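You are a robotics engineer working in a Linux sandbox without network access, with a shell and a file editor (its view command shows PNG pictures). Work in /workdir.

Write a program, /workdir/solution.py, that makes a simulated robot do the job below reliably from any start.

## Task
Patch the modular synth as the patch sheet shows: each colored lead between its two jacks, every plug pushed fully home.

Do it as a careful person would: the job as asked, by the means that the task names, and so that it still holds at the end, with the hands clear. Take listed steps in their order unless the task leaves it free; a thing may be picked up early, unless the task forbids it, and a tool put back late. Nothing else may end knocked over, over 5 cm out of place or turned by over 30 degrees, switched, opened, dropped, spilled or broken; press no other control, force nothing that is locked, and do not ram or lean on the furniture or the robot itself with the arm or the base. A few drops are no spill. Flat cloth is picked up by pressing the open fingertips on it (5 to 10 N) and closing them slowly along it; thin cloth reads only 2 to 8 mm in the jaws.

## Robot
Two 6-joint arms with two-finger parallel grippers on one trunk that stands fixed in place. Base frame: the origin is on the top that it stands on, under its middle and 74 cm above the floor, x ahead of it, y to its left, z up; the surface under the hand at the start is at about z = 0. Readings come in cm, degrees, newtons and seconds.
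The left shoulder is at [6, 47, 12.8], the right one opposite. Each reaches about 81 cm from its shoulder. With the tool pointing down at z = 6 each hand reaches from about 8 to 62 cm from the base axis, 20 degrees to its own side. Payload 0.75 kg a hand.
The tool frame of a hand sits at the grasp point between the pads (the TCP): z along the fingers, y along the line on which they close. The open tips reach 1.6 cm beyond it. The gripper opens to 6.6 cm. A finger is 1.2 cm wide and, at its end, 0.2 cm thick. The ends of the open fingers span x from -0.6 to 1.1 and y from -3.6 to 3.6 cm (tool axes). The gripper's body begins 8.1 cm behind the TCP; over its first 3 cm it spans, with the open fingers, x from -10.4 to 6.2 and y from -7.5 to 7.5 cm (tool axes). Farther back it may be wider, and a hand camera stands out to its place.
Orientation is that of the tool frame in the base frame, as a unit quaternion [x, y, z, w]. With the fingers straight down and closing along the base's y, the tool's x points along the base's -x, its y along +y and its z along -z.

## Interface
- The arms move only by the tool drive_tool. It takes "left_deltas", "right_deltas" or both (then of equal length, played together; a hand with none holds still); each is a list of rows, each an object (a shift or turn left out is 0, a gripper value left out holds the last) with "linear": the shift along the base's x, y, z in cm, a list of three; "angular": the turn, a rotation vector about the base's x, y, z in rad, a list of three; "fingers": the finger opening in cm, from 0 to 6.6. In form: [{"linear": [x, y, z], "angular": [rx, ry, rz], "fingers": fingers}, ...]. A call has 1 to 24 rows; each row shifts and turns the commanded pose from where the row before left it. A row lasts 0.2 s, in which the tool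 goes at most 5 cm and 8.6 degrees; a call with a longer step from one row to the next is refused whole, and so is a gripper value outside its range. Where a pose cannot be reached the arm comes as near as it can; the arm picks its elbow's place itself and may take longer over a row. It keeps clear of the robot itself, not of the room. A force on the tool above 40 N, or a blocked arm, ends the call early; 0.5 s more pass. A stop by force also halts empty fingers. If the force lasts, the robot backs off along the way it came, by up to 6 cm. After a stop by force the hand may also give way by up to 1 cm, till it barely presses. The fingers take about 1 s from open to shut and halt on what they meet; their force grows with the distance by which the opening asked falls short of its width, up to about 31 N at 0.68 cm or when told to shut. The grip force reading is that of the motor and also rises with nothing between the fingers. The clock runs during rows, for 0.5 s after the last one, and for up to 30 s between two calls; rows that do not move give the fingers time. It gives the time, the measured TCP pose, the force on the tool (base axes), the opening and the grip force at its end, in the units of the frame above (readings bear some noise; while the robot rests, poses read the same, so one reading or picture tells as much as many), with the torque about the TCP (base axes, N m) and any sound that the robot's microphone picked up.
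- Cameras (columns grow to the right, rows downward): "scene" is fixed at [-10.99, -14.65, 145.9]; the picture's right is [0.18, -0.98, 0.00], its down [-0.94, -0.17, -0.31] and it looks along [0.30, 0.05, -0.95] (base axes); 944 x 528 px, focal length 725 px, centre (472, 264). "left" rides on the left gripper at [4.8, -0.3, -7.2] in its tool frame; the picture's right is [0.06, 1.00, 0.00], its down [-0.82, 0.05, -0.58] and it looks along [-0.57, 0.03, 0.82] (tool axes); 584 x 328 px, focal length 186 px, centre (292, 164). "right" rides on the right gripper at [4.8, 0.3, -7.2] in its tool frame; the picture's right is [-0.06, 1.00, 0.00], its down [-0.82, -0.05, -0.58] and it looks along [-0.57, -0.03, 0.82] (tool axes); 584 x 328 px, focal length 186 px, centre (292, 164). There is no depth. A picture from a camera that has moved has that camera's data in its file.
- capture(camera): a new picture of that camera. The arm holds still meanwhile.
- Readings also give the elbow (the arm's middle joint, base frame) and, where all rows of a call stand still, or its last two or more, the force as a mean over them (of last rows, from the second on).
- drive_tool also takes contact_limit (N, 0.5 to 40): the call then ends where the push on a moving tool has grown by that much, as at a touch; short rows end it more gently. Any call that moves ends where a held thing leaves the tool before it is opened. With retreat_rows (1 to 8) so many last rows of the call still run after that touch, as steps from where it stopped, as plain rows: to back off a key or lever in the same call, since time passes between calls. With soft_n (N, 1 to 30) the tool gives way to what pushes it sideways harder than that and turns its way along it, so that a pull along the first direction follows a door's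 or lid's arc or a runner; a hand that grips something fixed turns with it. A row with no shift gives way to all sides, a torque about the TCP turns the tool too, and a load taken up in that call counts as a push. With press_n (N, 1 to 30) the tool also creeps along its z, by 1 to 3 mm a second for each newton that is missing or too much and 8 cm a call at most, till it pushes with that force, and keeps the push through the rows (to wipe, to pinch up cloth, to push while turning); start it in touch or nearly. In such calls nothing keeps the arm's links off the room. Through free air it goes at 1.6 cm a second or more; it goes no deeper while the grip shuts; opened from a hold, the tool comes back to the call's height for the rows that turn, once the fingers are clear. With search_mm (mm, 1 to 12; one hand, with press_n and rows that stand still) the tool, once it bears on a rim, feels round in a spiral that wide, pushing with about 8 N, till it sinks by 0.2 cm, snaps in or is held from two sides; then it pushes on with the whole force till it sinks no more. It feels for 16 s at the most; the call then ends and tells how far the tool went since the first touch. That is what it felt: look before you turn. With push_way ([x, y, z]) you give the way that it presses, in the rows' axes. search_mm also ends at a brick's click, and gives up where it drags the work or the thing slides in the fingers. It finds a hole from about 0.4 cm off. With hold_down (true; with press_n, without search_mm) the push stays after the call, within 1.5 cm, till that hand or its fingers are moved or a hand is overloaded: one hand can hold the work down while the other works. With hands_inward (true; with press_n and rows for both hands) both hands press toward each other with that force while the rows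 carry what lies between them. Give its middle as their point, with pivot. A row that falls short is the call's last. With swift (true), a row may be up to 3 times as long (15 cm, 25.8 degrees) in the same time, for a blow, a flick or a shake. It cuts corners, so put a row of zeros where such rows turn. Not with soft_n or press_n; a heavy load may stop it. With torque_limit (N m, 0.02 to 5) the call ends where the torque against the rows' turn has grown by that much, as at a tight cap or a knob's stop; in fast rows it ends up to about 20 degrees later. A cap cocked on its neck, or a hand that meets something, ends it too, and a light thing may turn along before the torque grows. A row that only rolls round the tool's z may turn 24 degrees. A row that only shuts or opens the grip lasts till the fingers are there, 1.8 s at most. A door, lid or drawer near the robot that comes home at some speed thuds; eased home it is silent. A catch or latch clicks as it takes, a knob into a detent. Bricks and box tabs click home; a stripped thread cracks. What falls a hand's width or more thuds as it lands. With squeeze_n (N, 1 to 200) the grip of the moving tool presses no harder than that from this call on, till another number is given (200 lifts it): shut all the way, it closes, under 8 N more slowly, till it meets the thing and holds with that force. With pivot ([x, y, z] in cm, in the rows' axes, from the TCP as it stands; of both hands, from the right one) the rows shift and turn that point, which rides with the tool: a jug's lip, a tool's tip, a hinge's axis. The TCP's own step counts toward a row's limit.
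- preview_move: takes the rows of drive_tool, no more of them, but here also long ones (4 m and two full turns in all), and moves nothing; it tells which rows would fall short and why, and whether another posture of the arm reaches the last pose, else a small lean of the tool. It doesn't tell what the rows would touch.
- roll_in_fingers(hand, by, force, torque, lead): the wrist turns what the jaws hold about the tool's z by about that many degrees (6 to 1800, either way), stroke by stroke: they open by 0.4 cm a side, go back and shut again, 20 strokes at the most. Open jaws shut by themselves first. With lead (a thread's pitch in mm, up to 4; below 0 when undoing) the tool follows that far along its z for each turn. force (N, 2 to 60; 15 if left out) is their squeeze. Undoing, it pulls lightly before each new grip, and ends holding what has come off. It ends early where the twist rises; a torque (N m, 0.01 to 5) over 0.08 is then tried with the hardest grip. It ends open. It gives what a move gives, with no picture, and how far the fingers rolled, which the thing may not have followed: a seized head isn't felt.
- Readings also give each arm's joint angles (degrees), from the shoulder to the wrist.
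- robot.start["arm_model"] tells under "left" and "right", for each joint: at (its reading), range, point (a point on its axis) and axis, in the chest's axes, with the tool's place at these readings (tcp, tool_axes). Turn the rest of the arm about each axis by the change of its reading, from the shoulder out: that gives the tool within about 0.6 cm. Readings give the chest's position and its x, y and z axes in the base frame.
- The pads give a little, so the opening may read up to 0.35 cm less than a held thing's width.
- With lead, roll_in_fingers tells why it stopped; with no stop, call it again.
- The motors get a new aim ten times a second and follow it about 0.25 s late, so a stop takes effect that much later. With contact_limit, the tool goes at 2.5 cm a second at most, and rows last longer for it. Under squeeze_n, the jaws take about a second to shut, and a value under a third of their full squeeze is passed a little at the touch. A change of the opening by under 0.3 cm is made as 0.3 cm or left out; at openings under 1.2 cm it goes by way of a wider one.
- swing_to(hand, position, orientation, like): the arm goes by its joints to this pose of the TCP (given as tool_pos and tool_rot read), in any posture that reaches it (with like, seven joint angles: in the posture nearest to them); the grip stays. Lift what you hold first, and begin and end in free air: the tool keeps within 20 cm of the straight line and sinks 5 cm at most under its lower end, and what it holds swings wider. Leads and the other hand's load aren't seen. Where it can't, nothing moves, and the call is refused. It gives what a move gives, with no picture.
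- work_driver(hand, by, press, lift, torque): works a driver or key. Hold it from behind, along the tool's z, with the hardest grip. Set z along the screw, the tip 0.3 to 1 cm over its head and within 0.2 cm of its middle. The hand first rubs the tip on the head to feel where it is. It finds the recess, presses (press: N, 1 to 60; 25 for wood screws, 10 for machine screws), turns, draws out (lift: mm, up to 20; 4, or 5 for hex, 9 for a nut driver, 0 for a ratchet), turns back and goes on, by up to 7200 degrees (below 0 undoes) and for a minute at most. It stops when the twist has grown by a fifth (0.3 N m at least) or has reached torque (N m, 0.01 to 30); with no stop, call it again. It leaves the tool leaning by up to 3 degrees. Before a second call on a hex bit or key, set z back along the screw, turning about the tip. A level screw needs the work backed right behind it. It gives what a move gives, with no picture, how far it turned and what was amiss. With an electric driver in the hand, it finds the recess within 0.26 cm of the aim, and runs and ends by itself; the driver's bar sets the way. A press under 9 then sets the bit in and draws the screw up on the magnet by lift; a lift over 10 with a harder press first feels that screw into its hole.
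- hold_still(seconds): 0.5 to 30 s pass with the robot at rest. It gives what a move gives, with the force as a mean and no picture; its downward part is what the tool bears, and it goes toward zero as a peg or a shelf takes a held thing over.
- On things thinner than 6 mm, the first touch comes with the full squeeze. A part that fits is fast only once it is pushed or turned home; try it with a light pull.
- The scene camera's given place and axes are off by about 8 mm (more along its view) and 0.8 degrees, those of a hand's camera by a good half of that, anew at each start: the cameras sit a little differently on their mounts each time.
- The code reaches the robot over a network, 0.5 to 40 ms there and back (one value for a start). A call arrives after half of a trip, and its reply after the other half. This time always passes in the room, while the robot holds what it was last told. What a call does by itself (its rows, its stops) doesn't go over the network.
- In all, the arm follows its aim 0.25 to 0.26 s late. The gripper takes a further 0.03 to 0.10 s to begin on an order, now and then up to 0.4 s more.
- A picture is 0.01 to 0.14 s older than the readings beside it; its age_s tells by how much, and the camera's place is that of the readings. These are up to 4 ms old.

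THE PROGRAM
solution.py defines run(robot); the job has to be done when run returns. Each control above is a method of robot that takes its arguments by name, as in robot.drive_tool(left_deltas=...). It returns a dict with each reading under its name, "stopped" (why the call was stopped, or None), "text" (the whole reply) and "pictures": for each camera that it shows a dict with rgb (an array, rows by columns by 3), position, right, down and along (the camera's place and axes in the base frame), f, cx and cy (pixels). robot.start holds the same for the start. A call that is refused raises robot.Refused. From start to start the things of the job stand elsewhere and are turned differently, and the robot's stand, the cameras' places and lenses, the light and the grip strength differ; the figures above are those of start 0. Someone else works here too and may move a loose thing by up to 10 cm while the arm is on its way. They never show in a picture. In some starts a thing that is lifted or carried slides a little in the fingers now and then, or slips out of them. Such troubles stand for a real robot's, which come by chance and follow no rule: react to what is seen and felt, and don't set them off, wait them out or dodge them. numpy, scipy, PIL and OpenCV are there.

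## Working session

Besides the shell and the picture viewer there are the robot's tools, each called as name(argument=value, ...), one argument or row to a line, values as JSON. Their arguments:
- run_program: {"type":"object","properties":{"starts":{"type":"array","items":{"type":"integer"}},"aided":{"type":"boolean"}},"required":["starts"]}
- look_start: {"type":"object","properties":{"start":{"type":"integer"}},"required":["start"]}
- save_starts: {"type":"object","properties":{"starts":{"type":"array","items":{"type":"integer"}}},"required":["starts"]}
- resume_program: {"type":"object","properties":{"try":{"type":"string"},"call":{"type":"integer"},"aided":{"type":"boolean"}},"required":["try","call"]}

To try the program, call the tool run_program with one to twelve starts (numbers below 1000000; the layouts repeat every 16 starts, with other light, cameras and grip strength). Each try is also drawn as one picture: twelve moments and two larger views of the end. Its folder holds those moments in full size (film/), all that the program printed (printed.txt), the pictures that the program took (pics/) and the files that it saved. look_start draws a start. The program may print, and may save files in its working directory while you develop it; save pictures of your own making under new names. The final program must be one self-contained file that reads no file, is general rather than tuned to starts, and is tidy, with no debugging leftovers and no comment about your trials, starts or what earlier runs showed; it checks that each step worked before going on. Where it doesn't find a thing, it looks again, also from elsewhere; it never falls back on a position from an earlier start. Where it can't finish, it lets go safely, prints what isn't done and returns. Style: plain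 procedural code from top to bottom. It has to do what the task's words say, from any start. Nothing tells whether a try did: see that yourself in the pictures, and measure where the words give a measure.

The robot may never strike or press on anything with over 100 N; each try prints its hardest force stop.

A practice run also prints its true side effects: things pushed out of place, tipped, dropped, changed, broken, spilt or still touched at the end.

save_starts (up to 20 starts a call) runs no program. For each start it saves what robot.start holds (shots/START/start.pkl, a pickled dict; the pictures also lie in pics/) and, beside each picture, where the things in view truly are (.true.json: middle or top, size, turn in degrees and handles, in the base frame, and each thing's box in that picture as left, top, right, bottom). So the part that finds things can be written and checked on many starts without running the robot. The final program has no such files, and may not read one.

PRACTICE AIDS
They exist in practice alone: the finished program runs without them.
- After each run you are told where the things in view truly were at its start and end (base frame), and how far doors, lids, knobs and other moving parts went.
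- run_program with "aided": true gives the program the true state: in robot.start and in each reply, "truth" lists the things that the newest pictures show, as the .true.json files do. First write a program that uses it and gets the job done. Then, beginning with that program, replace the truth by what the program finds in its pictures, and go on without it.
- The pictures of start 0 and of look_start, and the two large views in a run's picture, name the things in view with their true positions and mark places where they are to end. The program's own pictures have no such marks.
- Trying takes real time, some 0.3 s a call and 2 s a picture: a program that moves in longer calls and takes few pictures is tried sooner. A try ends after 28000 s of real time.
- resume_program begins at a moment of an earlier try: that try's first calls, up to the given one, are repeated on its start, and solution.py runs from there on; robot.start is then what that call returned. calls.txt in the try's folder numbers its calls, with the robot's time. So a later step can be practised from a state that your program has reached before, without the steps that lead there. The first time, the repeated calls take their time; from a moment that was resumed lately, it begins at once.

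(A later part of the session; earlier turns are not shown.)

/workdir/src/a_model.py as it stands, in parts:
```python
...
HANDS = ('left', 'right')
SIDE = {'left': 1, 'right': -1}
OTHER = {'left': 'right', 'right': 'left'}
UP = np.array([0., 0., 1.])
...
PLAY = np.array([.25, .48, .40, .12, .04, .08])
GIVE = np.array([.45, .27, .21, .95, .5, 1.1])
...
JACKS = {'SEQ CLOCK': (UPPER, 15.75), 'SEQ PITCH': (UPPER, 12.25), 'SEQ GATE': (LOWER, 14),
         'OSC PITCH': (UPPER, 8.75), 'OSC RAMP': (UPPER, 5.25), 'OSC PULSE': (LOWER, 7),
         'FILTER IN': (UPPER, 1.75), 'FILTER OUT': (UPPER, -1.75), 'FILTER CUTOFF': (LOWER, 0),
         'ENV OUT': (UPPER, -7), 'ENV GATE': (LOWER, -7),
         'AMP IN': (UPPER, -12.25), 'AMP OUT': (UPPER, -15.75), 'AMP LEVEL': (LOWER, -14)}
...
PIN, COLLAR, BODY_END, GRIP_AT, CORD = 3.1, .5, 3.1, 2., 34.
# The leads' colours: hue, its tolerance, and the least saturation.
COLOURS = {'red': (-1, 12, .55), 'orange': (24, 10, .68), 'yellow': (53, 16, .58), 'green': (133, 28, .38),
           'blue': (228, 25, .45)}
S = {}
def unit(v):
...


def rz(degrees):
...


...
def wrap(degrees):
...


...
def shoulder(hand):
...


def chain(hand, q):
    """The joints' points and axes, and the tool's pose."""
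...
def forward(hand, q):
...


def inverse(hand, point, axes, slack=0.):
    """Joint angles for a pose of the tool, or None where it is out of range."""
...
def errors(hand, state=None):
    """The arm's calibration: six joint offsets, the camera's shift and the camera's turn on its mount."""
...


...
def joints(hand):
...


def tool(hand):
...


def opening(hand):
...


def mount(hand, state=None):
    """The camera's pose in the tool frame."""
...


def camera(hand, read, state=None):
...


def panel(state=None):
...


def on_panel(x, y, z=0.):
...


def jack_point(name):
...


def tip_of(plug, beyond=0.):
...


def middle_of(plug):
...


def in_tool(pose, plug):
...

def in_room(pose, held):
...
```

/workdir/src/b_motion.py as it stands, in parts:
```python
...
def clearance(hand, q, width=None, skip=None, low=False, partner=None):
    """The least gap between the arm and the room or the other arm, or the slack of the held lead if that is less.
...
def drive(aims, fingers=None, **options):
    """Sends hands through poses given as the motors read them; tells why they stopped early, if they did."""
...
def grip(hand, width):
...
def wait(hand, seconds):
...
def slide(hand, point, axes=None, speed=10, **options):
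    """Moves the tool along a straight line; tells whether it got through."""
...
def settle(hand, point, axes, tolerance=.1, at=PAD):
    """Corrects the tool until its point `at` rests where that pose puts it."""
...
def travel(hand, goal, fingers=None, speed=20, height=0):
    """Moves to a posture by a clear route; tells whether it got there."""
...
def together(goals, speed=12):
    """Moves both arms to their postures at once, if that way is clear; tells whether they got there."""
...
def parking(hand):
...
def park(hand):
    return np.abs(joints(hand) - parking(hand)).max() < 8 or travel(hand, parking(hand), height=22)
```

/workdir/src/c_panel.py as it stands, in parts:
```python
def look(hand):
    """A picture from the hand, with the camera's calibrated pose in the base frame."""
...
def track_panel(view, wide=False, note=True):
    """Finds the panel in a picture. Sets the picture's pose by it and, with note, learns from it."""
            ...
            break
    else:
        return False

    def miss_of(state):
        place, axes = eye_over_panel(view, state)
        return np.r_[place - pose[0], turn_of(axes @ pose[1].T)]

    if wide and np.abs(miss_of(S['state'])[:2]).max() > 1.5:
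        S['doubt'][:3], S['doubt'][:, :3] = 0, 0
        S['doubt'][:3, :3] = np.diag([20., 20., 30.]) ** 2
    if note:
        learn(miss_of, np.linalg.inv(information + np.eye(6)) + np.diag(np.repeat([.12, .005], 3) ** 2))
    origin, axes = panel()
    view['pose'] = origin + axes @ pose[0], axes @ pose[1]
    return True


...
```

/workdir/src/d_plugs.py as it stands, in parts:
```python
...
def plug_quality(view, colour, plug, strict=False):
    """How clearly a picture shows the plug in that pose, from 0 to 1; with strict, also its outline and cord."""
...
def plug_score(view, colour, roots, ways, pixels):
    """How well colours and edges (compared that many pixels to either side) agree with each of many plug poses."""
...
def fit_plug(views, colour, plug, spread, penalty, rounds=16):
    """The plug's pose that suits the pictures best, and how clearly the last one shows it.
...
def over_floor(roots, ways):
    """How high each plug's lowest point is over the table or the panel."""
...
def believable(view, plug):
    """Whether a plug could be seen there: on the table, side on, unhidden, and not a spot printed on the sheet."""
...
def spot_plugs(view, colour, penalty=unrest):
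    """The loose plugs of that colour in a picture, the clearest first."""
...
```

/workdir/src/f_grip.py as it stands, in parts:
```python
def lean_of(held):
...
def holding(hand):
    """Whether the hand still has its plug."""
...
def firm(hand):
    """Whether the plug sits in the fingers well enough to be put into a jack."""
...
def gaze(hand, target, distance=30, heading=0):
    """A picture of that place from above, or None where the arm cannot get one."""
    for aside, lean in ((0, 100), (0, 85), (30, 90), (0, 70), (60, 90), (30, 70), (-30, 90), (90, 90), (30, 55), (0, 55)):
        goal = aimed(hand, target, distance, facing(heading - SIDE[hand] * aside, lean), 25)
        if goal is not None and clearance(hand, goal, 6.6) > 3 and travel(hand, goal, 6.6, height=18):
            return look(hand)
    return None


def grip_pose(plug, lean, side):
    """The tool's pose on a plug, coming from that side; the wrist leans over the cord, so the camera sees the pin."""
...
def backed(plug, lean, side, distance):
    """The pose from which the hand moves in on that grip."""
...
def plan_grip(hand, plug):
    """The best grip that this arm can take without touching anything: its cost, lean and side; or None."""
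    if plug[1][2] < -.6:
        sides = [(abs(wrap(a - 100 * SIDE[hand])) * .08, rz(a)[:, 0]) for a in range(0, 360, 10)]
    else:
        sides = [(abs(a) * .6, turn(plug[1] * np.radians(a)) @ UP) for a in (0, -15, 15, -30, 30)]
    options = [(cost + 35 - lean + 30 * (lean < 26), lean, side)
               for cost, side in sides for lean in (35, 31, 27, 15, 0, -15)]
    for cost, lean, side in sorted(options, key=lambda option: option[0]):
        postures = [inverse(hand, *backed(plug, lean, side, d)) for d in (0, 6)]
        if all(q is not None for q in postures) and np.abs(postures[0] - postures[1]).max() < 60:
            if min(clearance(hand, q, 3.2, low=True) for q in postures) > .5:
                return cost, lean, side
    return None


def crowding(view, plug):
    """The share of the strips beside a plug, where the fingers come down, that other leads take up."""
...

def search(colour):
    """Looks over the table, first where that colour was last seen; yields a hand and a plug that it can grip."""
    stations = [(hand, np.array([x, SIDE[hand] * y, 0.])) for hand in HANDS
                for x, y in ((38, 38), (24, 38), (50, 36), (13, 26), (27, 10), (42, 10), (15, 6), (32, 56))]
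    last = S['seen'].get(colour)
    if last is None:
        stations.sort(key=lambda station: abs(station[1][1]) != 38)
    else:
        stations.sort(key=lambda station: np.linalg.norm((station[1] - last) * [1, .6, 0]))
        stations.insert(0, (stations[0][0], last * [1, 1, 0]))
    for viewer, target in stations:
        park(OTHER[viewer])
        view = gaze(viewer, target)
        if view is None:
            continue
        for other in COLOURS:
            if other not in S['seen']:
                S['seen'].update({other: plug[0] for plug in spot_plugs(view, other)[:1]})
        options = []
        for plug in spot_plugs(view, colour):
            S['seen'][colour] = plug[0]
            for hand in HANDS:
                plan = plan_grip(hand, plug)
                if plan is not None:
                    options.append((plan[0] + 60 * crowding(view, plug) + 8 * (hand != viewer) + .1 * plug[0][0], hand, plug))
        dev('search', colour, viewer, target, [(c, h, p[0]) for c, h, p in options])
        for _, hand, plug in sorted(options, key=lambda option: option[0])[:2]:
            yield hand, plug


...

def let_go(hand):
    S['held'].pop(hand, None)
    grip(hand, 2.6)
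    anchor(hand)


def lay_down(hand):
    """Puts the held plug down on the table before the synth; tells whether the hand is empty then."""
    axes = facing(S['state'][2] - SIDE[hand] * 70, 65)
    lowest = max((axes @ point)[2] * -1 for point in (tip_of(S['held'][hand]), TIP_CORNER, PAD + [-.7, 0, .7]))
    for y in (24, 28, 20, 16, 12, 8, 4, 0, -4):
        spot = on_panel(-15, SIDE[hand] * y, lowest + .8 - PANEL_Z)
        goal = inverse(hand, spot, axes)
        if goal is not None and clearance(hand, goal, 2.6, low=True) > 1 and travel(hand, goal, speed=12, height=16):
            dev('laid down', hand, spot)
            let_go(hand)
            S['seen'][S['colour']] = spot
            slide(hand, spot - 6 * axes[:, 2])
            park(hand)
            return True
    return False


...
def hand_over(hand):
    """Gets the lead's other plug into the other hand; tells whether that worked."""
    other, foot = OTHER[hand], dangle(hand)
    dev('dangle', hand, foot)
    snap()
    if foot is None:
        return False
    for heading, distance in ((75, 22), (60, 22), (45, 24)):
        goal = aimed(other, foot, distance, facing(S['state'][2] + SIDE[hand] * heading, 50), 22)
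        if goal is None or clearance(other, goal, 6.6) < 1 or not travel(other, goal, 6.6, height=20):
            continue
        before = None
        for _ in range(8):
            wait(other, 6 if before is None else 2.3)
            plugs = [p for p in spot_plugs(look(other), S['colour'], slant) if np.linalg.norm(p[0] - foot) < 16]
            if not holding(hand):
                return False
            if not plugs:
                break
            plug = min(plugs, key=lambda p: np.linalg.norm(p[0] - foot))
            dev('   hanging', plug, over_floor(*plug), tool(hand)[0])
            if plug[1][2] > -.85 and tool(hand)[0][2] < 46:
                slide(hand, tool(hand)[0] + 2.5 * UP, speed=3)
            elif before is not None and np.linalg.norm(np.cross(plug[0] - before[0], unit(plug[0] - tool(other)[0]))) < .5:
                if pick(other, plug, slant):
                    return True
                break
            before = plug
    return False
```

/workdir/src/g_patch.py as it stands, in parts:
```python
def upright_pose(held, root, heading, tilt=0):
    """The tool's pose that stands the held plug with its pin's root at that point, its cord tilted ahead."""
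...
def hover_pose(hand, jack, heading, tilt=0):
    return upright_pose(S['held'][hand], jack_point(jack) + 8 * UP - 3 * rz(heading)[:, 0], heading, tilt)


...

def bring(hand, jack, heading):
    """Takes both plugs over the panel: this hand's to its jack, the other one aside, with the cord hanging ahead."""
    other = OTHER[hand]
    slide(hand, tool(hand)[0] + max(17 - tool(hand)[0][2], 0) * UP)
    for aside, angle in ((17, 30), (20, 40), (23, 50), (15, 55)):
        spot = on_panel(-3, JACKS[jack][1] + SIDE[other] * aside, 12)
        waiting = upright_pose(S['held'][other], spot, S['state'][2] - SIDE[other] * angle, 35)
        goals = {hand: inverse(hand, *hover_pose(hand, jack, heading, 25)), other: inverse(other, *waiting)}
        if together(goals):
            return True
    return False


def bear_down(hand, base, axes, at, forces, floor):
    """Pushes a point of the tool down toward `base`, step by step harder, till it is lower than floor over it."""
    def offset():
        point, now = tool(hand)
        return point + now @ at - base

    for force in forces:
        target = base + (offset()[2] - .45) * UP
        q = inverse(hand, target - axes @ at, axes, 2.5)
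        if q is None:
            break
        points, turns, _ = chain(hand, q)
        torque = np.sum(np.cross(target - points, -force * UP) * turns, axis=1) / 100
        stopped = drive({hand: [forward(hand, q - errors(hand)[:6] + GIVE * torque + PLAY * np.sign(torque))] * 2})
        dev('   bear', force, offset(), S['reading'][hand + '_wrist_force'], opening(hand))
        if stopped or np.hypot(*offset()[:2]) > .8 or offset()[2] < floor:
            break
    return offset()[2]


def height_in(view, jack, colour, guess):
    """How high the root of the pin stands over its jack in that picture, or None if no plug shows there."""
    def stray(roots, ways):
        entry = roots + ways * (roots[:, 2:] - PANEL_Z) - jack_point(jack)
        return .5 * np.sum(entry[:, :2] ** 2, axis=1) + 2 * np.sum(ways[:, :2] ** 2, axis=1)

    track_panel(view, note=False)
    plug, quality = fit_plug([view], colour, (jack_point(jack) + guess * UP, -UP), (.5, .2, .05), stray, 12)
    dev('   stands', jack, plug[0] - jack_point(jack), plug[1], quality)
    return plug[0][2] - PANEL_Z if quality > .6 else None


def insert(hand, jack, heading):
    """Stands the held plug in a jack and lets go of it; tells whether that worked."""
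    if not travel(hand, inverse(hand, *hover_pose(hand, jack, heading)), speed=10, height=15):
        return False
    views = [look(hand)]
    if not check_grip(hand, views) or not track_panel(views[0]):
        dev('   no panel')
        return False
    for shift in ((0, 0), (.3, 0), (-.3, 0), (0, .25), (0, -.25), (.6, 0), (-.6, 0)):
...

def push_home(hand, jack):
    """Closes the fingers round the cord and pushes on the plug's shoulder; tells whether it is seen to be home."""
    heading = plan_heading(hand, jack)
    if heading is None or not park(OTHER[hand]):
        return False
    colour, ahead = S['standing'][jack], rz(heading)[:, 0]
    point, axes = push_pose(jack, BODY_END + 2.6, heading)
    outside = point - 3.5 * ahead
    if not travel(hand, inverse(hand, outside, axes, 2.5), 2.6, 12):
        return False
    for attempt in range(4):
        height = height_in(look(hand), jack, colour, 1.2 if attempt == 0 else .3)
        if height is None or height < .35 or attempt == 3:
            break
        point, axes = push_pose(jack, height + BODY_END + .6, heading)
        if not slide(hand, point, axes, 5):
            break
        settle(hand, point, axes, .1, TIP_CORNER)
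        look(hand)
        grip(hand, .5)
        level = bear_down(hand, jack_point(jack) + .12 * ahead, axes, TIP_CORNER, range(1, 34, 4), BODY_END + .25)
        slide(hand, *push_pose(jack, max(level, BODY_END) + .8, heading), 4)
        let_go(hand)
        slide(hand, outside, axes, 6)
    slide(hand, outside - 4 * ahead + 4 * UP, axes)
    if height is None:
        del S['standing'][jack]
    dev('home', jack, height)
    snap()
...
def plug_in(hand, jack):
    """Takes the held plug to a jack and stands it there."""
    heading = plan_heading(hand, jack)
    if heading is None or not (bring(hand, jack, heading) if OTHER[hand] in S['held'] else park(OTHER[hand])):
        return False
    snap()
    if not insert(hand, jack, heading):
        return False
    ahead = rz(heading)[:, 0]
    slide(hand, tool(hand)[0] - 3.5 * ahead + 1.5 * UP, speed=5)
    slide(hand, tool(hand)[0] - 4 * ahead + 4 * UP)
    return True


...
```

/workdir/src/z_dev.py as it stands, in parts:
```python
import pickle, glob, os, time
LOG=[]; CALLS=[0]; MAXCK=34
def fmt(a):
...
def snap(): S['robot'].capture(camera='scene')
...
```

View /workdir/v/m.png

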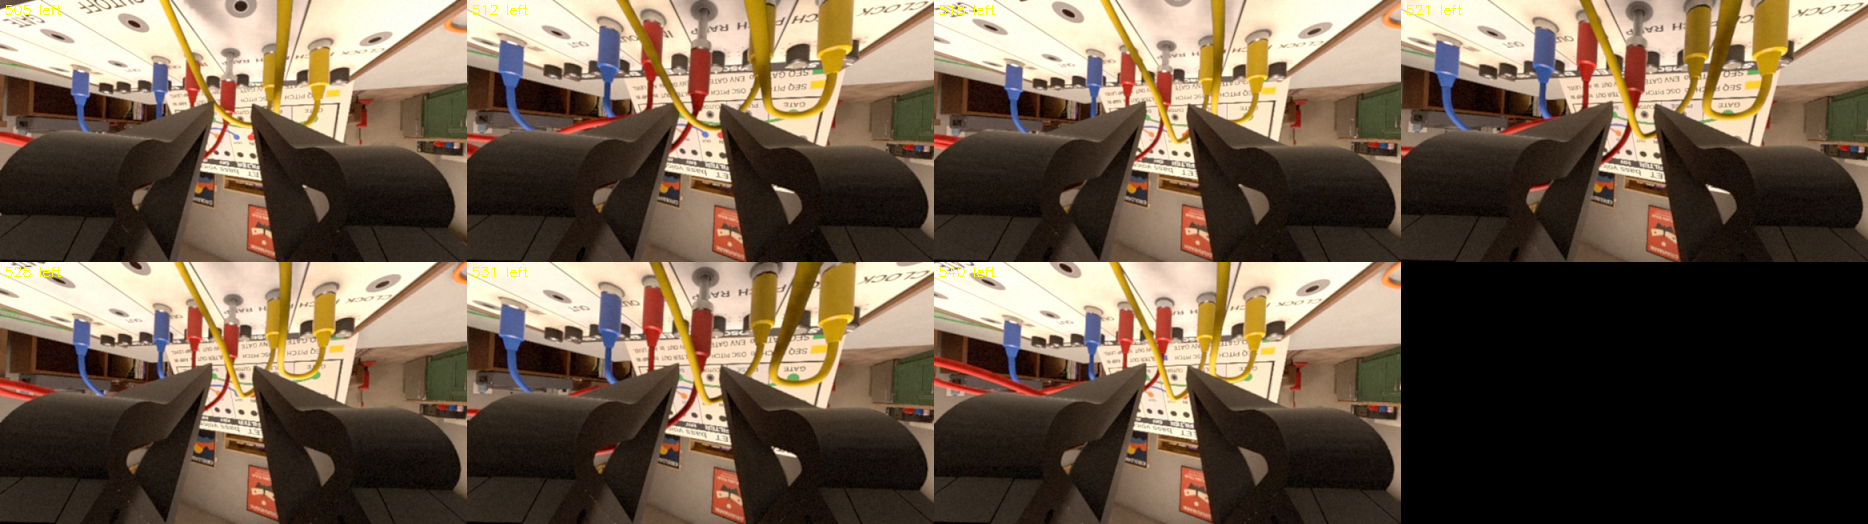

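```bash
cd /workdir && python3 - <<'E'
p='src/c_panel.py'; s=open(p).read()
s=s.replace('''    if wide and np.abs(miss_of(S['state'])[:2]).max() > 1.5:
        S['doubt'][:3], S['doubt'][:, :3] = 0, 0
        S['doubt'][:3, :3] = np.diag([20., 20., 30.]) ** 2
    if note:
''','''    dev('      track', wide, jacks, share, miss_of(S['state'])[:3], np.degrees(miss_of(S['state'])[3:]))
    if note and np.abs(miss_of(S['state'])[:2]).max() > 1.2 and (wide or S['sheet'] is not None):
        if jacks < 4:
            return False
        S['doubt'][:3], S['doubt'][:, :3] = 0, 0
        S['doubt'][:3, :3] = np.diag([20., 20., 30.]) ** 2
    if note:
''')
open(p,'w').write(s)

p='src/b_motion.py'; s=open(p).read()
s=s.replace("travel(hand, parking(hand), height=22)","travel(hand, parking(hand), height=OVER_LOOPS)")
open(p,'w').write(s)
p='src/a_model.py'; s=open(p).read()
s=s.replace("# The leads' colours","# At this height a hand passes over the loops of patched leads.\nOVER_LOOPS = 27\n# The leads' colours")
open(p,'w').write(s)

p='src/f_grip.py'; s=open(p).read()
s=s.replace("travel(hand, goal, 6.6, height=18)","travel(hand, goal, 6.6, height=OVER_LOOPS - 4)")
s=s.replace('''        sides = [(abs(wrap(a - 100 * SIDE[hand])) * .08, rz(a)[:, 0]) for a in range(0, 360, 10)]
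''','''        best = S['state'][2] + SIDE[hand] * (165 if over_floor(*plug) < -.8 else 100)
        sides = [(abs(a) * .08, rz(best + a)[:, 0]) for a in range(-90, 91, 10)]
''')
a=s.index('def search(colour):'); b=s.index('def let_go(')
s=s[:a]+'''def survey(hand, target, colour):
    """Looks at a place from two points; gives the first picture and the plugs of that colour that both show.

    It also notes where other leads lie, and where the synth stands if that is in view.
    """
    park(OTHER[hand])
    view = gaze(hand, target)
    if view is None or not slide(hand, tool(hand)[0] + 4 * unit((target - shoulder(hand))[[1, 0, 2]] * [-1, 1, 0])):
        return None, []
    views = [view, look(hand)]
    if np.linalg.norm(target - on_panel(0, 0)) < 24 and not track_panel(dict(view)):
        track_panel(dict(view), wide=True)
    found = {wanted: [] for wanted in COLOURS if wanted == colour or wanted not in S['seen']}
    for wanted in found:
        for plug in spot_plugs(view, wanted):
            plug = fit_plug(views, wanted, plug, (.15, .03 * np.linalg.norm(plug[0] - view['pose'][0]), .08), unrest, 10)[0]
            if min(plug_quality(v, wanted, plug, strict=True) for v in views) > .65 and believable(view, plug):
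                found[wanted].append(plug)
                S['seen'][wanted] = plug[0]
    return view, found[colour]


def search(colour):
    """Looks over the table, first where that colour was last seen; yields a hand and a plug that it can grip.

    A cord keeps the bend it lay in. Held by the plug on the bend's outer side as seen from the hand's own side,
    it rises in a plain arch; by the other one it curls over the panel.
    """
    stations = [(hand, np.array([x, SIDE[hand] * y, 0.])) for hand in HANDS
                for x, y in ((40, 40), (26, 40), (50, 30), (13, 26), (27, 10), (42, 10), (15, 6), (32, 54))]
    last = S['seen'].get(colour)
    if last is None:
        stations.sort(key=lambda station: abs(station[1][1]) != 40)
    else:
        stations.sort(key=lambda station: np.linalg.norm((station[1] - last) * [1, .6, 0]))
        stations.insert(0, (stations[0][0], last * [1, 1, 0]))
    for viewer, target in stations:
        view, plugs = survey(viewer, target, colour)
        options = []
        for plug in plugs:
            for hand in HANDS:
                plan = plan_grip(hand, plug)
                curls = any(SIDE[hand] * (other[0] - plug[0]) @ np.cross(UP, plug[1]) < -.5 for other in plugs)
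                if plan is not None:
                    options.append((plan[0] + 60 * crowding(view, plug) + 8 * (hand != viewer) + 60 * curls, hand, plug))
        dev('search', colour, viewer, target, [(c, h, p[0]) for c, h, p in options])
        for _, hand, plug in sorted(options, key=lambda option: option[0])[:1]:
            yield hand, plug


def check_grip(hand, views):
    """Measures how the plug sits in the fingers; tells whether it is there.

    The plug stays put in the hand's pictures, so their brightest values show it against a clean background.
    """
    if not holding(hand):
        return False
    before = S['held'][hand]

    def strain(roots, ways):
        middles = roots - GRIP_AT * ways
        moved = np.sum((middles - middle_of(before)) ** 2, axis=1) + 4 * np.sum((ways - before[1]) ** 2, axis=1)
        return np.minimum(.05 * moved, .04) + .5 * middles[:, 1] ** 2 + ways[:, 1] ** 2

    view = {key: views[-1][key] for key in ('f', 'cx', 'cy', 'hand')}
    view.update(pose=mount(hand), rgb=np.max([v['rgb'] for v in views], axis=0))
    fits = [fit_plug([view], S['colour'], before, spread, strain, 18) for spread in ((.2, .25, .08), (.7, .6, .25))]
    held, quality = max(fits, key=lambda fit: (plug_score(view, S['colour'], fit[0][0][None], fit[0][1][None], 1.)
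                                               - strain(fit[0][0][None], fit[0][1][None]))[0])
    dev('   in hand', hand, middle_of(held), lean_of(held), held[1][1], quality, opening(hand))
    if quality > .6:
        S['held'][hand] = held
    return quality > .6


def pick(hand, plug, penalty=unrest, height=OVER_LOOPS - 4):
    """Moves in on a plug, measuring it again on the way, and grips it; tells whether the hand has it."""
    for attempt in range(3):
        plan = plan_grip(hand, plug)
        dev('pick', hand, plug, plan)
        if plan is None or not travel(hand, inverse(hand, *backed(plug, *plan[1:], 6)), 3.2, height=height * (attempt == 0)):
            return False
        views = [look(hand)]
        found, quality = fit_plug(views, S['colour'], plug, (.5, .8, .12), penalty)
        dev('   far', found, quality)
        if quality < .75 or not -2.5 < over_floor(*found) < 9:
            return False
        moved, plug = np.linalg.norm(found[0] - plug[0]) + 6 * np.linalg.norm(found[1] - plug[1]), found
        if moved > 2.5 and attempt < 2:
            continue
        close = backed(plug, *plan[1:], 1.8)
        if not slide(hand, *close, 8):
            return False
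        settle(hand, *close, .15)
        views.append(look(hand))
        found, quality = fit_plug(views, S['colour'], plug, (.2, .3, .06), penalty)
        dev('   near', found, quality)
        if quality > .75 and np.linalg.norm(middle_of(found) - middle_of(plug)) < 1.2:
            point, axes = grip_pose(found, *plan[1:])
            q = inverse(hand, point, axes, 2.5)
            if q is not None and clearance(hand, q, low=True) > .2 and slide(hand, point, axes, 4):
                grip(hand, 0)
                S['held'][hand] = in_tool(tool(hand), found)
                dev('   gripped', opening(hand))
                slide(hand, tool(hand)[0] + 4 * UP, speed=8)
                if check_grip(hand, [look(hand)]):
                    return True
                slide(hand, point + .5 * UP, axes, 6)
                let_go(hand)
        slide(hand, *backed(plug, *plan[1:], 6), 8)
    return False


'''+s[b:]
s=s.replace("travel(hand, goal, speed=12, height=16)","travel(hand, goal, speed=12, height=OVER_LOOPS)")
s=s.replace("not travel(other, goal, 6.6, height=20)","not travel(other, goal, 6.6, height=OVER_LOOPS)")
s=s.replace("pick(other, plug, slant)","pick(other, plug, slant, 0)")
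s=s.replace("wait(other, 6 if before is None else 2.3)","wait(other, 9 if before is None else 2.3)")
open(p,'w').write(s)

p='src/g_patch.py'; s=open(p).read()
a=s.index('def bear_down('); b=s.index('def height_in(')
s=s[:a]+'''def bear_down(hand, base, axes, at, forces, step, floor):
    """Pushes a point of the tool down toward `base` with these forces in turn; gives the height that it reaches.

    It stops once that point is lower than floor, or is pushed aside.
    """
    def offset():
        point, now = tool(hand)
        return point + now @ at - base

    for force in forces:
        target = base + (offset()[2] - step) * UP
        q = inverse(hand, target - axes @ at, axes, 2.5)
        if q is None:
            break
        points, turns, _ = chain(hand, q)
        torque = np.sum(np.cross(target - points, -UP) * turns, axis=1) / 100
        play = PLAY * np.sign(torque if force > 2 else q - joints(hand))
        stopped = drive({hand: [forward(hand, q - errors(hand)[:6] + GIVE * force * torque + play)] * 2})
        dev('   bear', force, offset(), S['reading'][hand + '_wrist_force'], opening(hand))
        if stopped or np.hypot(*offset()[:2]) > .8 or offset()[2] < floor:
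            break
    return offset()[2]


'''+s[b:]
a=s.index('def insert('); b=s.index('def push_home(')
s=s[:a]+'''def line_up(hand, jack, heading):
    """Brings the held plug down over a jack, measuring both the plug and the panel; tells whether that worked."""
    views = []
    for back, aside, height in ((3, 0, 5), (2, .6, 3.8), (1, -.6, 2.8), (0, 0, 2)):
        tip = jack_point(jack) + rz(heading) @ [-back, aside, height]
        point, axes = upright_pose(S['held'][hand], tip + PIN * UP, heading)
        q = inverse(hand, point, axes, 2.5)
        if q is None or clearance(hand, q, skip=jack) < 0 or not slide(hand, point, axes, 7):
            return False
        views.append(look(hand))
        track_panel(views[-1])
    return check_grip(hand, views) and firm(hand)


def insert(hand, jack, heading):
    """Stands the held plug in a jack and lets go of it; tells whether that worked."""
    for shift in ((0, 0), (.25, 0), (-.25, 0), (.5, 0), (-.5, 0)):
        if not line_up(hand, jack, heading):
            return False
        base, tip = jack_point(jack) + rz(heading)[:, :2] @ shift, tip_of(S['held'][hand])
        point, axes = upright_pose(S['held'][hand], base + (PIN + .7) * UP, heading)
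        if not slide(hand, point, axes, 4):
            return False
        view = look(hand)
        if not track_panel(view):
            dev('   no panel')
            return False
        sight = mount(hand)[1].T @ (tip - mount(hand)[0])
        error = in_room(view['pose'], (sight, UP))[0] - in_room(camera(hand, view['read']), (sight, UP))[0]
        base = base - np.clip(error, -.4, .4)
        miss = settle(hand, base + .45 * UP - axes @ tip, axes, .07, tip)
        dev('   over', shift, error, miss)
        look(hand)
        depth = -bear_down(hand, base, axes, tip, [0] * 6, .25, -.6)
        if depth > .3:
            depth = -bear_down(hand, base, axes, tip, (0, 1, 1, 3, 3, 4), .3, -1.4)
            height = height_in(look(hand), jack, S['colour'], PIN - depth)
            if depth > .6 and height is not None and height < PIN - .6:
                let_go(hand)
                S['standing'][jack] = S['colour']
                return True
        slide(hand, base + 1.5 * UP - axes @ tip, axes, 4)
    return False


'''+s[b:]
s=s.replace("range(1, 34, 4), BODY_END + .25)","range(3, 34, 4), .45, BODY_END + .35)")
s=s.replace("inverse(hand, outside, axes, 2.5), 2.6, 12)","inverse(hand, outside, axes, 2.5), 2.6, 16, OVER_LOOPS * (np.linalg.norm(tool(hand)[0] - outside) > 10))")
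s=s.replace('''    if heading is None or not (bring(hand, jack, heading) if OTHER[hand] in S['held'] else park(OTHER[hand])):
        return False
    snap()
''','''    if heading is None or not bring(hand, jack, heading):
        return False
    snap()
''')
a=s.index('def bring('); b=s.index('def bear_down(')
s=s[:a]+'''def bring(hand, jack, heading):
    """Takes the held plug over its jack, and one in the other hand aside, with the cord tilted ahead to lie back."""
    other = OTHER[hand]
    slide(hand, tool(hand)[0] + max(17 - tool(hand)[0][2], 0) * UP)
    goals = [q for q in (inverse(hand, *hover_pose(hand, jack, heading, tilt)) for tilt in (35, 25, 12, 0)) if q is not None]
    if not goals:
        return False
    if other not in S['held']:
        return park(other) and travel(hand, goals[0], speed=10, height=20)
    for aside, angle in ((17, 30), (20, 40), (23, 50), (15, 55)):
        spot = on_panel(-3, JACKS[jack][1] + SIDE[other] * aside, 13)
        waiting = upright_pose(S['held'][other], spot, S['state'][2] - SIDE[other] * angle, 35)
        if together({hand: goals[0], other: inverse(other, *waiting)}):
            return True
    return False


'''+s[b:]
s=s.replace("jack_point(jack) + 8 * UP - 3 * rz(heading)[:, 0], heading, tilt)","jack_point(jack) + 10 * UP - 1.5 * rz(heading)[:, 0], heading, tilt)")
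open(p,'w').write(s)
E
grep -n "def patch_lead" -A32 src/g_patch.py | head -5; sed -i 's/MAXCK=34/MAXCK=28/' src/z_dev.py; cat >> src/z_dev.py <<'E'
_dev=dev
def dev(*a):
    _dev(*a)
    if os.path.exists('/workdir/STOP') or S['reading']['time']>LIMIT: raise SystemError('stop')
LIMIT=1100
E
sh mk.sh a_ b_ c_ d_ e_ f_ g_ x4
```

```text
193:def patch_lead(colour, pair):
194-    """Takes the next step that the lead's state calls for, till both plugs are home; tells whether they are."""
195-    S['colour'] = colour
196-    jacks, hands = dict(zip(HANDS, pair)), dict(zip(pair, HANDS))
197-    for step in range(24):
```

run_program(
  starts=[0,3],
  aided=true,
)

```text
start 0: the program crashed; ended at 48 s after 34 calls; force stops 0; side effects: none; picture: runs/023_start0/film.png
truly, at the start (base frame, cm): yellow patch lead middle [40.0, 25.9, 0.8]; yellow plug middle [38.0, 38.7, 0.7], turned -180.0 degrees; yellow plug middle [42.1, 38.7, 0.7], turned 179.0 degrees; green patch lead middle [35.7, -48.3, 0.4]; green plug middle [23.8, -53.6, 0.7], turned -75.0 degrees; green plug middle [22.7, -49.7, 0.7], turned -74.0 degrees; red patch lead middle [36.3, -43.0, 0.6]; red plug middle [23.4, -45.4, 0.7], turned -90.0 degrees; red plug middle [23.4, -40.6, 0.7], turned -99.0 degrees; blue patch lead middle [29.9, 24.5, 0.6]; blue plug middle [30.5, 37.5, 0.7], turned 168.0 degrees; blue plug middle [34.7, 36.6, 0.7], turned 164.0 degrees; orange patch lead middle [43.9, 23.8, 0.5]; orange plug middle [46.5, 36.6, 0.7], turned 158.0 degrees; orange plug middle [50.5, 35.0, 0.7], turned 155.0 degrees; modular synth middle [31.3, -9.3, 3.8], turned -100.0 degrees
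truly, at the end (base frame, cm): yellow patch lead middle [40.0, 25.9, 0.8]; yellow plug middle [38.0, 38.7, 0.7], turned -180.0 degrees; yellow plug middle [42.1, 38.7, 0.7], turned 179.0 degrees; green patch lead middle [35.7, -48.3, 0.4]; green plug middle [23.8, -53.6, 0.7], turned -75.0 degrees; green plug middle [22.7, -49.7, 0.7], turned -74.0 degrees; red patch lead middle [36.3, -43.0, 0.6]; red plug middle [23.4, -45.4, 0.7], turned -90.0 degrees; red plug middle [23.4, -40.6, 0.7], turned -99.0 degrees; blue patch lead middle [29.9, 24.5, 0.6]; blue plug middle [30.5, 37.5, 0.7], turned 168.0 degrees; blue plug middle [34.7, 36.6, 0.7], turned 164.0 degrees; orange patch lead middle [43.9, 23.8, 0.5]; orange plug middle [46.5, 36.6, 0.7], turned 158.0 degrees; orange plug middle [50.5, 35.0, 0.7], turned 155.0 degrees; modular synth middle [31.3, -9.3, 3.8], turned -100.0 degrees
Traceback (most recent call last):
  File "solution.py", line 1417, in run
    try: _run(robot)
         ~~~~^^^^^^^
  File "solution.py", line 1370, in run
    if not patch_lead(colour,S['patch'][colour]): break
                             ~~~~~~~~~~^^^^^^^^
TypeError: 'NoneType' object is not subscriptable

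start 3: the program crashed; ended at 1103 s after 910 calls; force stops 0; side effects: modular yellow lead b is still touched; picture: runs/023_start3/film.png
truly, at the start (base frame, cm): yellow patch lead middle [39.2, 40.9, 0.7]; yellow plug middle [37.8, 53.7, 0.7], turned 180.0 degrees; yellow plug middle [41.9, 53.7, 0.7], turned 178.0 degrees; green patch lead middle [36.8, -37.5, 0.6]; green plug middle [23.8, -38.0, 0.7], turned -97.0 degrees; green plug middle [24.3, -33.7, 0.7], turned -101.0 degrees; red patch lead middle [38.4, -26.7, 0.6]; red plug middle [25.3, -26.9, 0.7], turned -99.0 degrees; red plug middle [25.9, -22.6, 0.7], turned -103.0 degrees; blue patch lead middle [30.5, 41.2, 0.6]; blue plug middle [27.8, 54.0, 0.7], turned -177.0 degrees; blue plug middle [32.1, 54.2, 0.7], turned 179.0 degrees; orange patch lead middle [41.5, 40.4, 0.7]; orange plug middle [46.2, 52.6, 0.7], turned 147.0 degrees; orange plug middle [49.8, 50.4, 0.7], turned 148.0 degrees; modular synth middle [33.5, 8.1, 3.8], turned -86.0 degrees
truly, at the end (base frame, cm): yellow patch lead middle [37.0, 17.6, 19.2]; yellow plug middle [31.8, 16.7, 7.9], turned -7.0 degrees; yellow plug middle [28.2, 20.9, 14.3], turned -30.0 degrees; green patch lead middle [36.8, -37.5, 0.6]; green plug middle [23.8, -38.0, 0.7], turned -97.0 degrees; green plug middle [24.3, -33.7, 0.7], turned -101.0 degrees; red patch lead middle [38.4, -26.7, 0.6]; red plug middle [25.3, -26.9, 0.7], turned -99.0 degrees; red plug middle [25.9, -22.6, 0.7], turned -103.0 degrees; blue patch lead middle [39.4, 2.0, 12.0]; blue plug middle [33.1, -4.2, 6.3], turned -44.0 degrees; blue plug middle [32.4, 6.3, 6.3], turned -35.0 degrees; orange patch lead middle [39.5, 43.4, 0.5];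 orange plug middle [46.9, 54.0, 0.7], turned 133.0 degrees; orange plug middle [50.8, 50.2, 0.7], turned 123.0 degrees; modular synth middle [33.5, 8.1, 3.8], turned -86.0 degrees
Traceback (most recent call last):
  File "solution.py", line 1417, in run
    try: _run(robot)
         ~~~~^^^^^^^
  File "solution.py", line 1370, in run
    if not patch_lead(colour,S['patch'][colour]): break
           ~~~~~~~~~~^^^^^^^^^^^^^^^^^^^^^^^^^^^
  File "solution.py", line 1350, in patch_lead
    if not (firm(hand) and plug_in(hand, jacks[hand] if jacks[hand] in vacant else vacant[0])) and holding(hand):
                           ~~~~~~~^^^^^^^^^^^^^^^^^^^^^^^^^^^^^^^^^^^^^^^^^^^^^^^^^^^^^^^^^^^
  File "solution.py", line 1320, in plug_in
    if not insert(hand, jack, heading):
           ~~~~~~^^^^^^^^^^^^^^^^^^^^^
  File "solution.py", line 1254, in insert
    if not line_up(hand, jack, heading):
           ~~~~~~~^^^^^^^^^^^^^^^^^^^^^
  File "solution.py", line 1247, in line_up
    track_panel(views[-1])
    ~~~~~~~~~~~^^^^^^^^^^^
  File "solution.py", line 584, in track_panel
    dev('      track', wide, jacks, share, miss_of(S['state'])[:3], np.degrees(miss_of(S['state'])[3:]))
    ~~~^^^^^^^^^^^^^^^^^^^^^^^^^^^^^^^^^^^^^^^^^^^^^^^^^^^^^^^^^^^^^^^^^^^^^^^^^^^^^^^^^^^^^^^^^^^^^^^^^
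  File "solution.py", line 1422, in dev
    if os.path.exists('/workdir/STOP') or S['reading']['time']>LIMIT: raise SystemError('stop')
                                                                      ^^^^^^^^^^^^^^^^^^^^^^^^^
SystemError: stop
```

```bash
cd /workdir && tail -4 runs/023_start0/dev.txt | cut -c1-150; cat > lg.sh <<'E'
# usage: sh lg.sh run [from to] [extra patterns to drop]
f=$(ls -d /workdir/runs/$1*/dev.txt | head -1)
awk -v a=${2:-0} -v b=${3:-99999} '{n=substr($1,2)+0; if(n>=a&&n<=b) print}' $f | grep -v "\]  *\(${4:-bear\|far\|near\|gripped\|track\|hanging\|together\|heading}\)" | cut -c1-${W:-140}
E
sh lg.sh 023_start3 | head -75
```

```text
[32 45s]       track False 13 0.95 [-0.1   0.05 -0.02] [-0.07  0.    0.05]
[32 45s] calibrated True
[34 48s] sheet [ 47.01 -10.94   0.24] [0.79 0.79 0.79]
[34 48s] None
[17 26s] calibrated True
[30 46s] calibrated True
[32 49s] sheet [48.55  3.75 -0.71] [0.76 0.76 0.76]
[32 49s] {'red': ['OSC RAMP', 'FILTER IN'], 'orange': ['ENV OUT', 'AMP LEVEL'], 'yellow': ['SEQ PITCH', 'OSC PITCH'], 'green': ['SEQ GATE', 
[32 49s] == checkpoint blue [] ['FILTER OUT', 'AMP IN']
[37 58s] search blue left [40. 40.  0.] ()
[41 65s] search blue left [26. 40.  0.] ((60.00 left [27.11 54.43  0.65]) (0.00 left [31.42 54.73  0.66]))
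[41 65s] pick left ([31.42 54.73  0.66] [ 0.01  1.   -0.01]) (0.00 35 [0. 0. 1.])
[49 78s]    in hand left [0.04 0.   0.8 ] 32.63 0.00 0.94 1.22
[49 78s] == checkpoint blue ['left'] ['FILTER OUT', 'AMP IN']
[50 84s] dangle left [17.1  20.76  5.  ]
[63 113s] pick right ([19.19 21.49  3.72] [-0.05 -0.15 -0.99]) (0.00 35 [-0.12 -0.99  0.  ])
[71 121s]    in hand right [0.19 0.   0.6 ] 37.93 0.01 1.00 1.26
[71 121s] == checkpoint blue ['left', 'right'] ['FILTER OUT', 'AMP IN']
[82 133s]    in hand right [ 0.22 -0.01  0.57] 38.41 0.01 1.00 1.26
[89 139s]    over (0 0) [-0.01 -0.01 -0.02] 0.15
[105 152s]    in hand right [ 0.2  -0.02  0.6 ] 35.66 -0.00 1.00 1.22
[110 156s]    over (0.25 0) [ 0.02 -0.01 -0.01] 0.05
[126 169s]    in hand right [ 0.2  -0.01  0.61] 35.78 0.00 1.00 1.22
[130 172s]    over (-0.25 0) [ 0.01 -0.02  0.03] 0.09
[146 185s]    in hand right [ 0.21 -0.01  0.61] 35.10 -0.01 1.00 1.22
[153 190s]    over (0.50 0) [-0.02  0.01 -0.01] 0.19
[169 203s]    in hand right [ 0.21 -0.01  0.6 ] 35.19 0.00 1.00 1.22
[172 206s]    over (-0.50 0) [-0.02 -0.    0.02] 0.03
[182 220s] laid down right [ 20.38 -17.08   5.85]
[185 226s] == checkpoint blue ['left'] ['FILTER OUT', 'AMP IN']
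[186 230s] dangle left [17.07 20.79  5.  ]
[193 248s] pick right ([18.82 23.42  2.92] [ 0.02  0.06 -1.  ]) (0.80 35 [ 0.06 -1.    0.  ])
[195 252s] pick right ([17.67 22.98  4.87] [ 0.04 -0.23 -0.97]) (0.00 35 [-0.11 -0.99  0.  ])
[197 255s] pick right ([17.74 20.2   5.38] [ 0.05  0.18 -0.98]) (0.80 35 [-0.28 -0.96  0.  ])
[206 266s]    in hand right [ 0.13 -0.    0.74] 37.69 0.01 0.95 1.22
[206 266s] == checkpoint blue ['left', 'right'] ['FILTER OUT', 'AMP IN']
[217 279s]    in hand right [0.04 0.04 0.92] 35.95 -0.01 1.00 1.22
[222 283s]    over (0 0) [0.03 0.01 0.05] 0.09
[238 296s]    in hand right [-0.03 -0.01  1.09] 34.22 0.01 1.00 1.22
[245 302s]    over (0.25 0) [-0.03 -0.01 -0.02] 0.24
[261 315s]    in hand right [-0.07 -0.01  1.16] 33.88 -0.00 1.00 1.22
[265 318s]    over (-0.25 0) [ 0.03 -0.02 -0.  ] 0.10
[281 331s]    in hand right [-0.05 -0.01  1.16] 33.63 -0.00 1.00 1.22
[286 335s]    over (0.50 0) [ 0.02 -0.02 -0.04] 0.08
[302 348s]    in hand right [-0.06 -0.01  1.16] 33.24 0.01 1.00 1.22
[305 350s]    over (-0.50 0) [-0.03 -0.01 -0.05] 0.05
[315 364s] laid down right [ 20.38 -17.07   6.17]
[318 370s] == checkpoint blue ['left'] ['FILTER OUT', 'AMP IN']
[319 374s] dangle left [17.06 20.8   5.  ]
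[326 393s] pick right ([19.29 24.94  1.93] [ 0.01  0.03 -1.  ]) (3.20 35 [-0.52 -0.85  0.  ])
[328 396s] pick right ([17.66 19.91  5.45] [-0.07  0.11 -0.99]) (0.80 35 [ 0.06 -1.    0.  ])
[337 408s]    in hand right [-0.13 -0.03  0.96] 36.82 0.02 0.96 1.22
[337 408s] == checkpoint blue ['left', 'right'] ['FILTER OUT', 'AMP IN']
[348 421s]    in hand right [-0.24 -0.01  1.12] 33.62 0.01 1.00 1.22
[354 426s]    over (0 0) [-0.03  0.01 -0.02] 0.07
[370 439s]    in hand right [-0.26 -0.01  1.19] 31.09 0.01 1.00 1.22
[377 445s]    over (0.25 0) [0.02 0.   0.06] 0.24
[393 458s]    in hand right [-0.27 -0.01  1.2 ] 30.89 0.01 1.00 1.22
[396 460s]    over (-0.25 0) [-0.   -0.03 -0.05] 0.06
[412 474s]    in hand right [-0.27 -0.01  1.21] 30.89 0.01 1.00 1.22
[415 476s]    over (0.50 0) [-0.02  0.03  0.04] 0.04
[431 489s]    in hand right [-0.27 -0.01  1.21] 30.88 0.01 1.00 1.22
[436 493s]    over (-0.50 0) [ 0.01 -0.03 -0.05] 0.07
[446 507s] laid down right [ 20.39 -17.06   6.  ]
[449 513s] == checkpoint blue ['left'] ['FILTER OUT', 'AMP IN']
[450 516s] dangle left [17.07 20.81  5.  ]
[457 536s] pick right ([18.96 23.9   2.39] [ 0.02  0.12 -0.99]) (1.60 35 [-0.45 -0.9   0.  ])
[459 540s] pick right ([18.02 19.81  5.5 ] [ 0.05  0.25 -0.97]) (0.00 35 [-0.11 -0.99  0.  ])
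[470 555s]    in hand right [ 0.25 -0.04  0.69] 38.99 0.01 1.00 1.22
[470 555s] == checkpoint blue ['left', 'right'] ['FILTER OUT', 'AMP IN']
[481 568s]    in hand right [ 0.14 -0.01  0.86] 36.69 0.00 1.00 1.26
[484 571s]    over (0 0) [0.02 0.   0.03] 0.05
[495 579s]    stands AMP IN [-0.02  0.04  1.48] [-0.01 -0.   -1.  ] 1.00
[498 584s] == checkpoint blue ['left'] ['FILTER OUT']
[510 597s]    in hand left [-0.08  0.    1.12] 17.93 -0.00 1.00 1.22
[512 604s] laid down left [16.96 23.18  5.26]
[515 610s] == checkpoint blue [] ['FILTER OUT']
[515 610s] pick right ([32.84 -3.95  7.4 ] [-0. -0. -1.]) (0.00 35 [-0.94 -0.33  0.  ])
[523 620s]    in hand right [0.01 0.03 0.9 ] 25.31 -0.00 1.00 1.26
```

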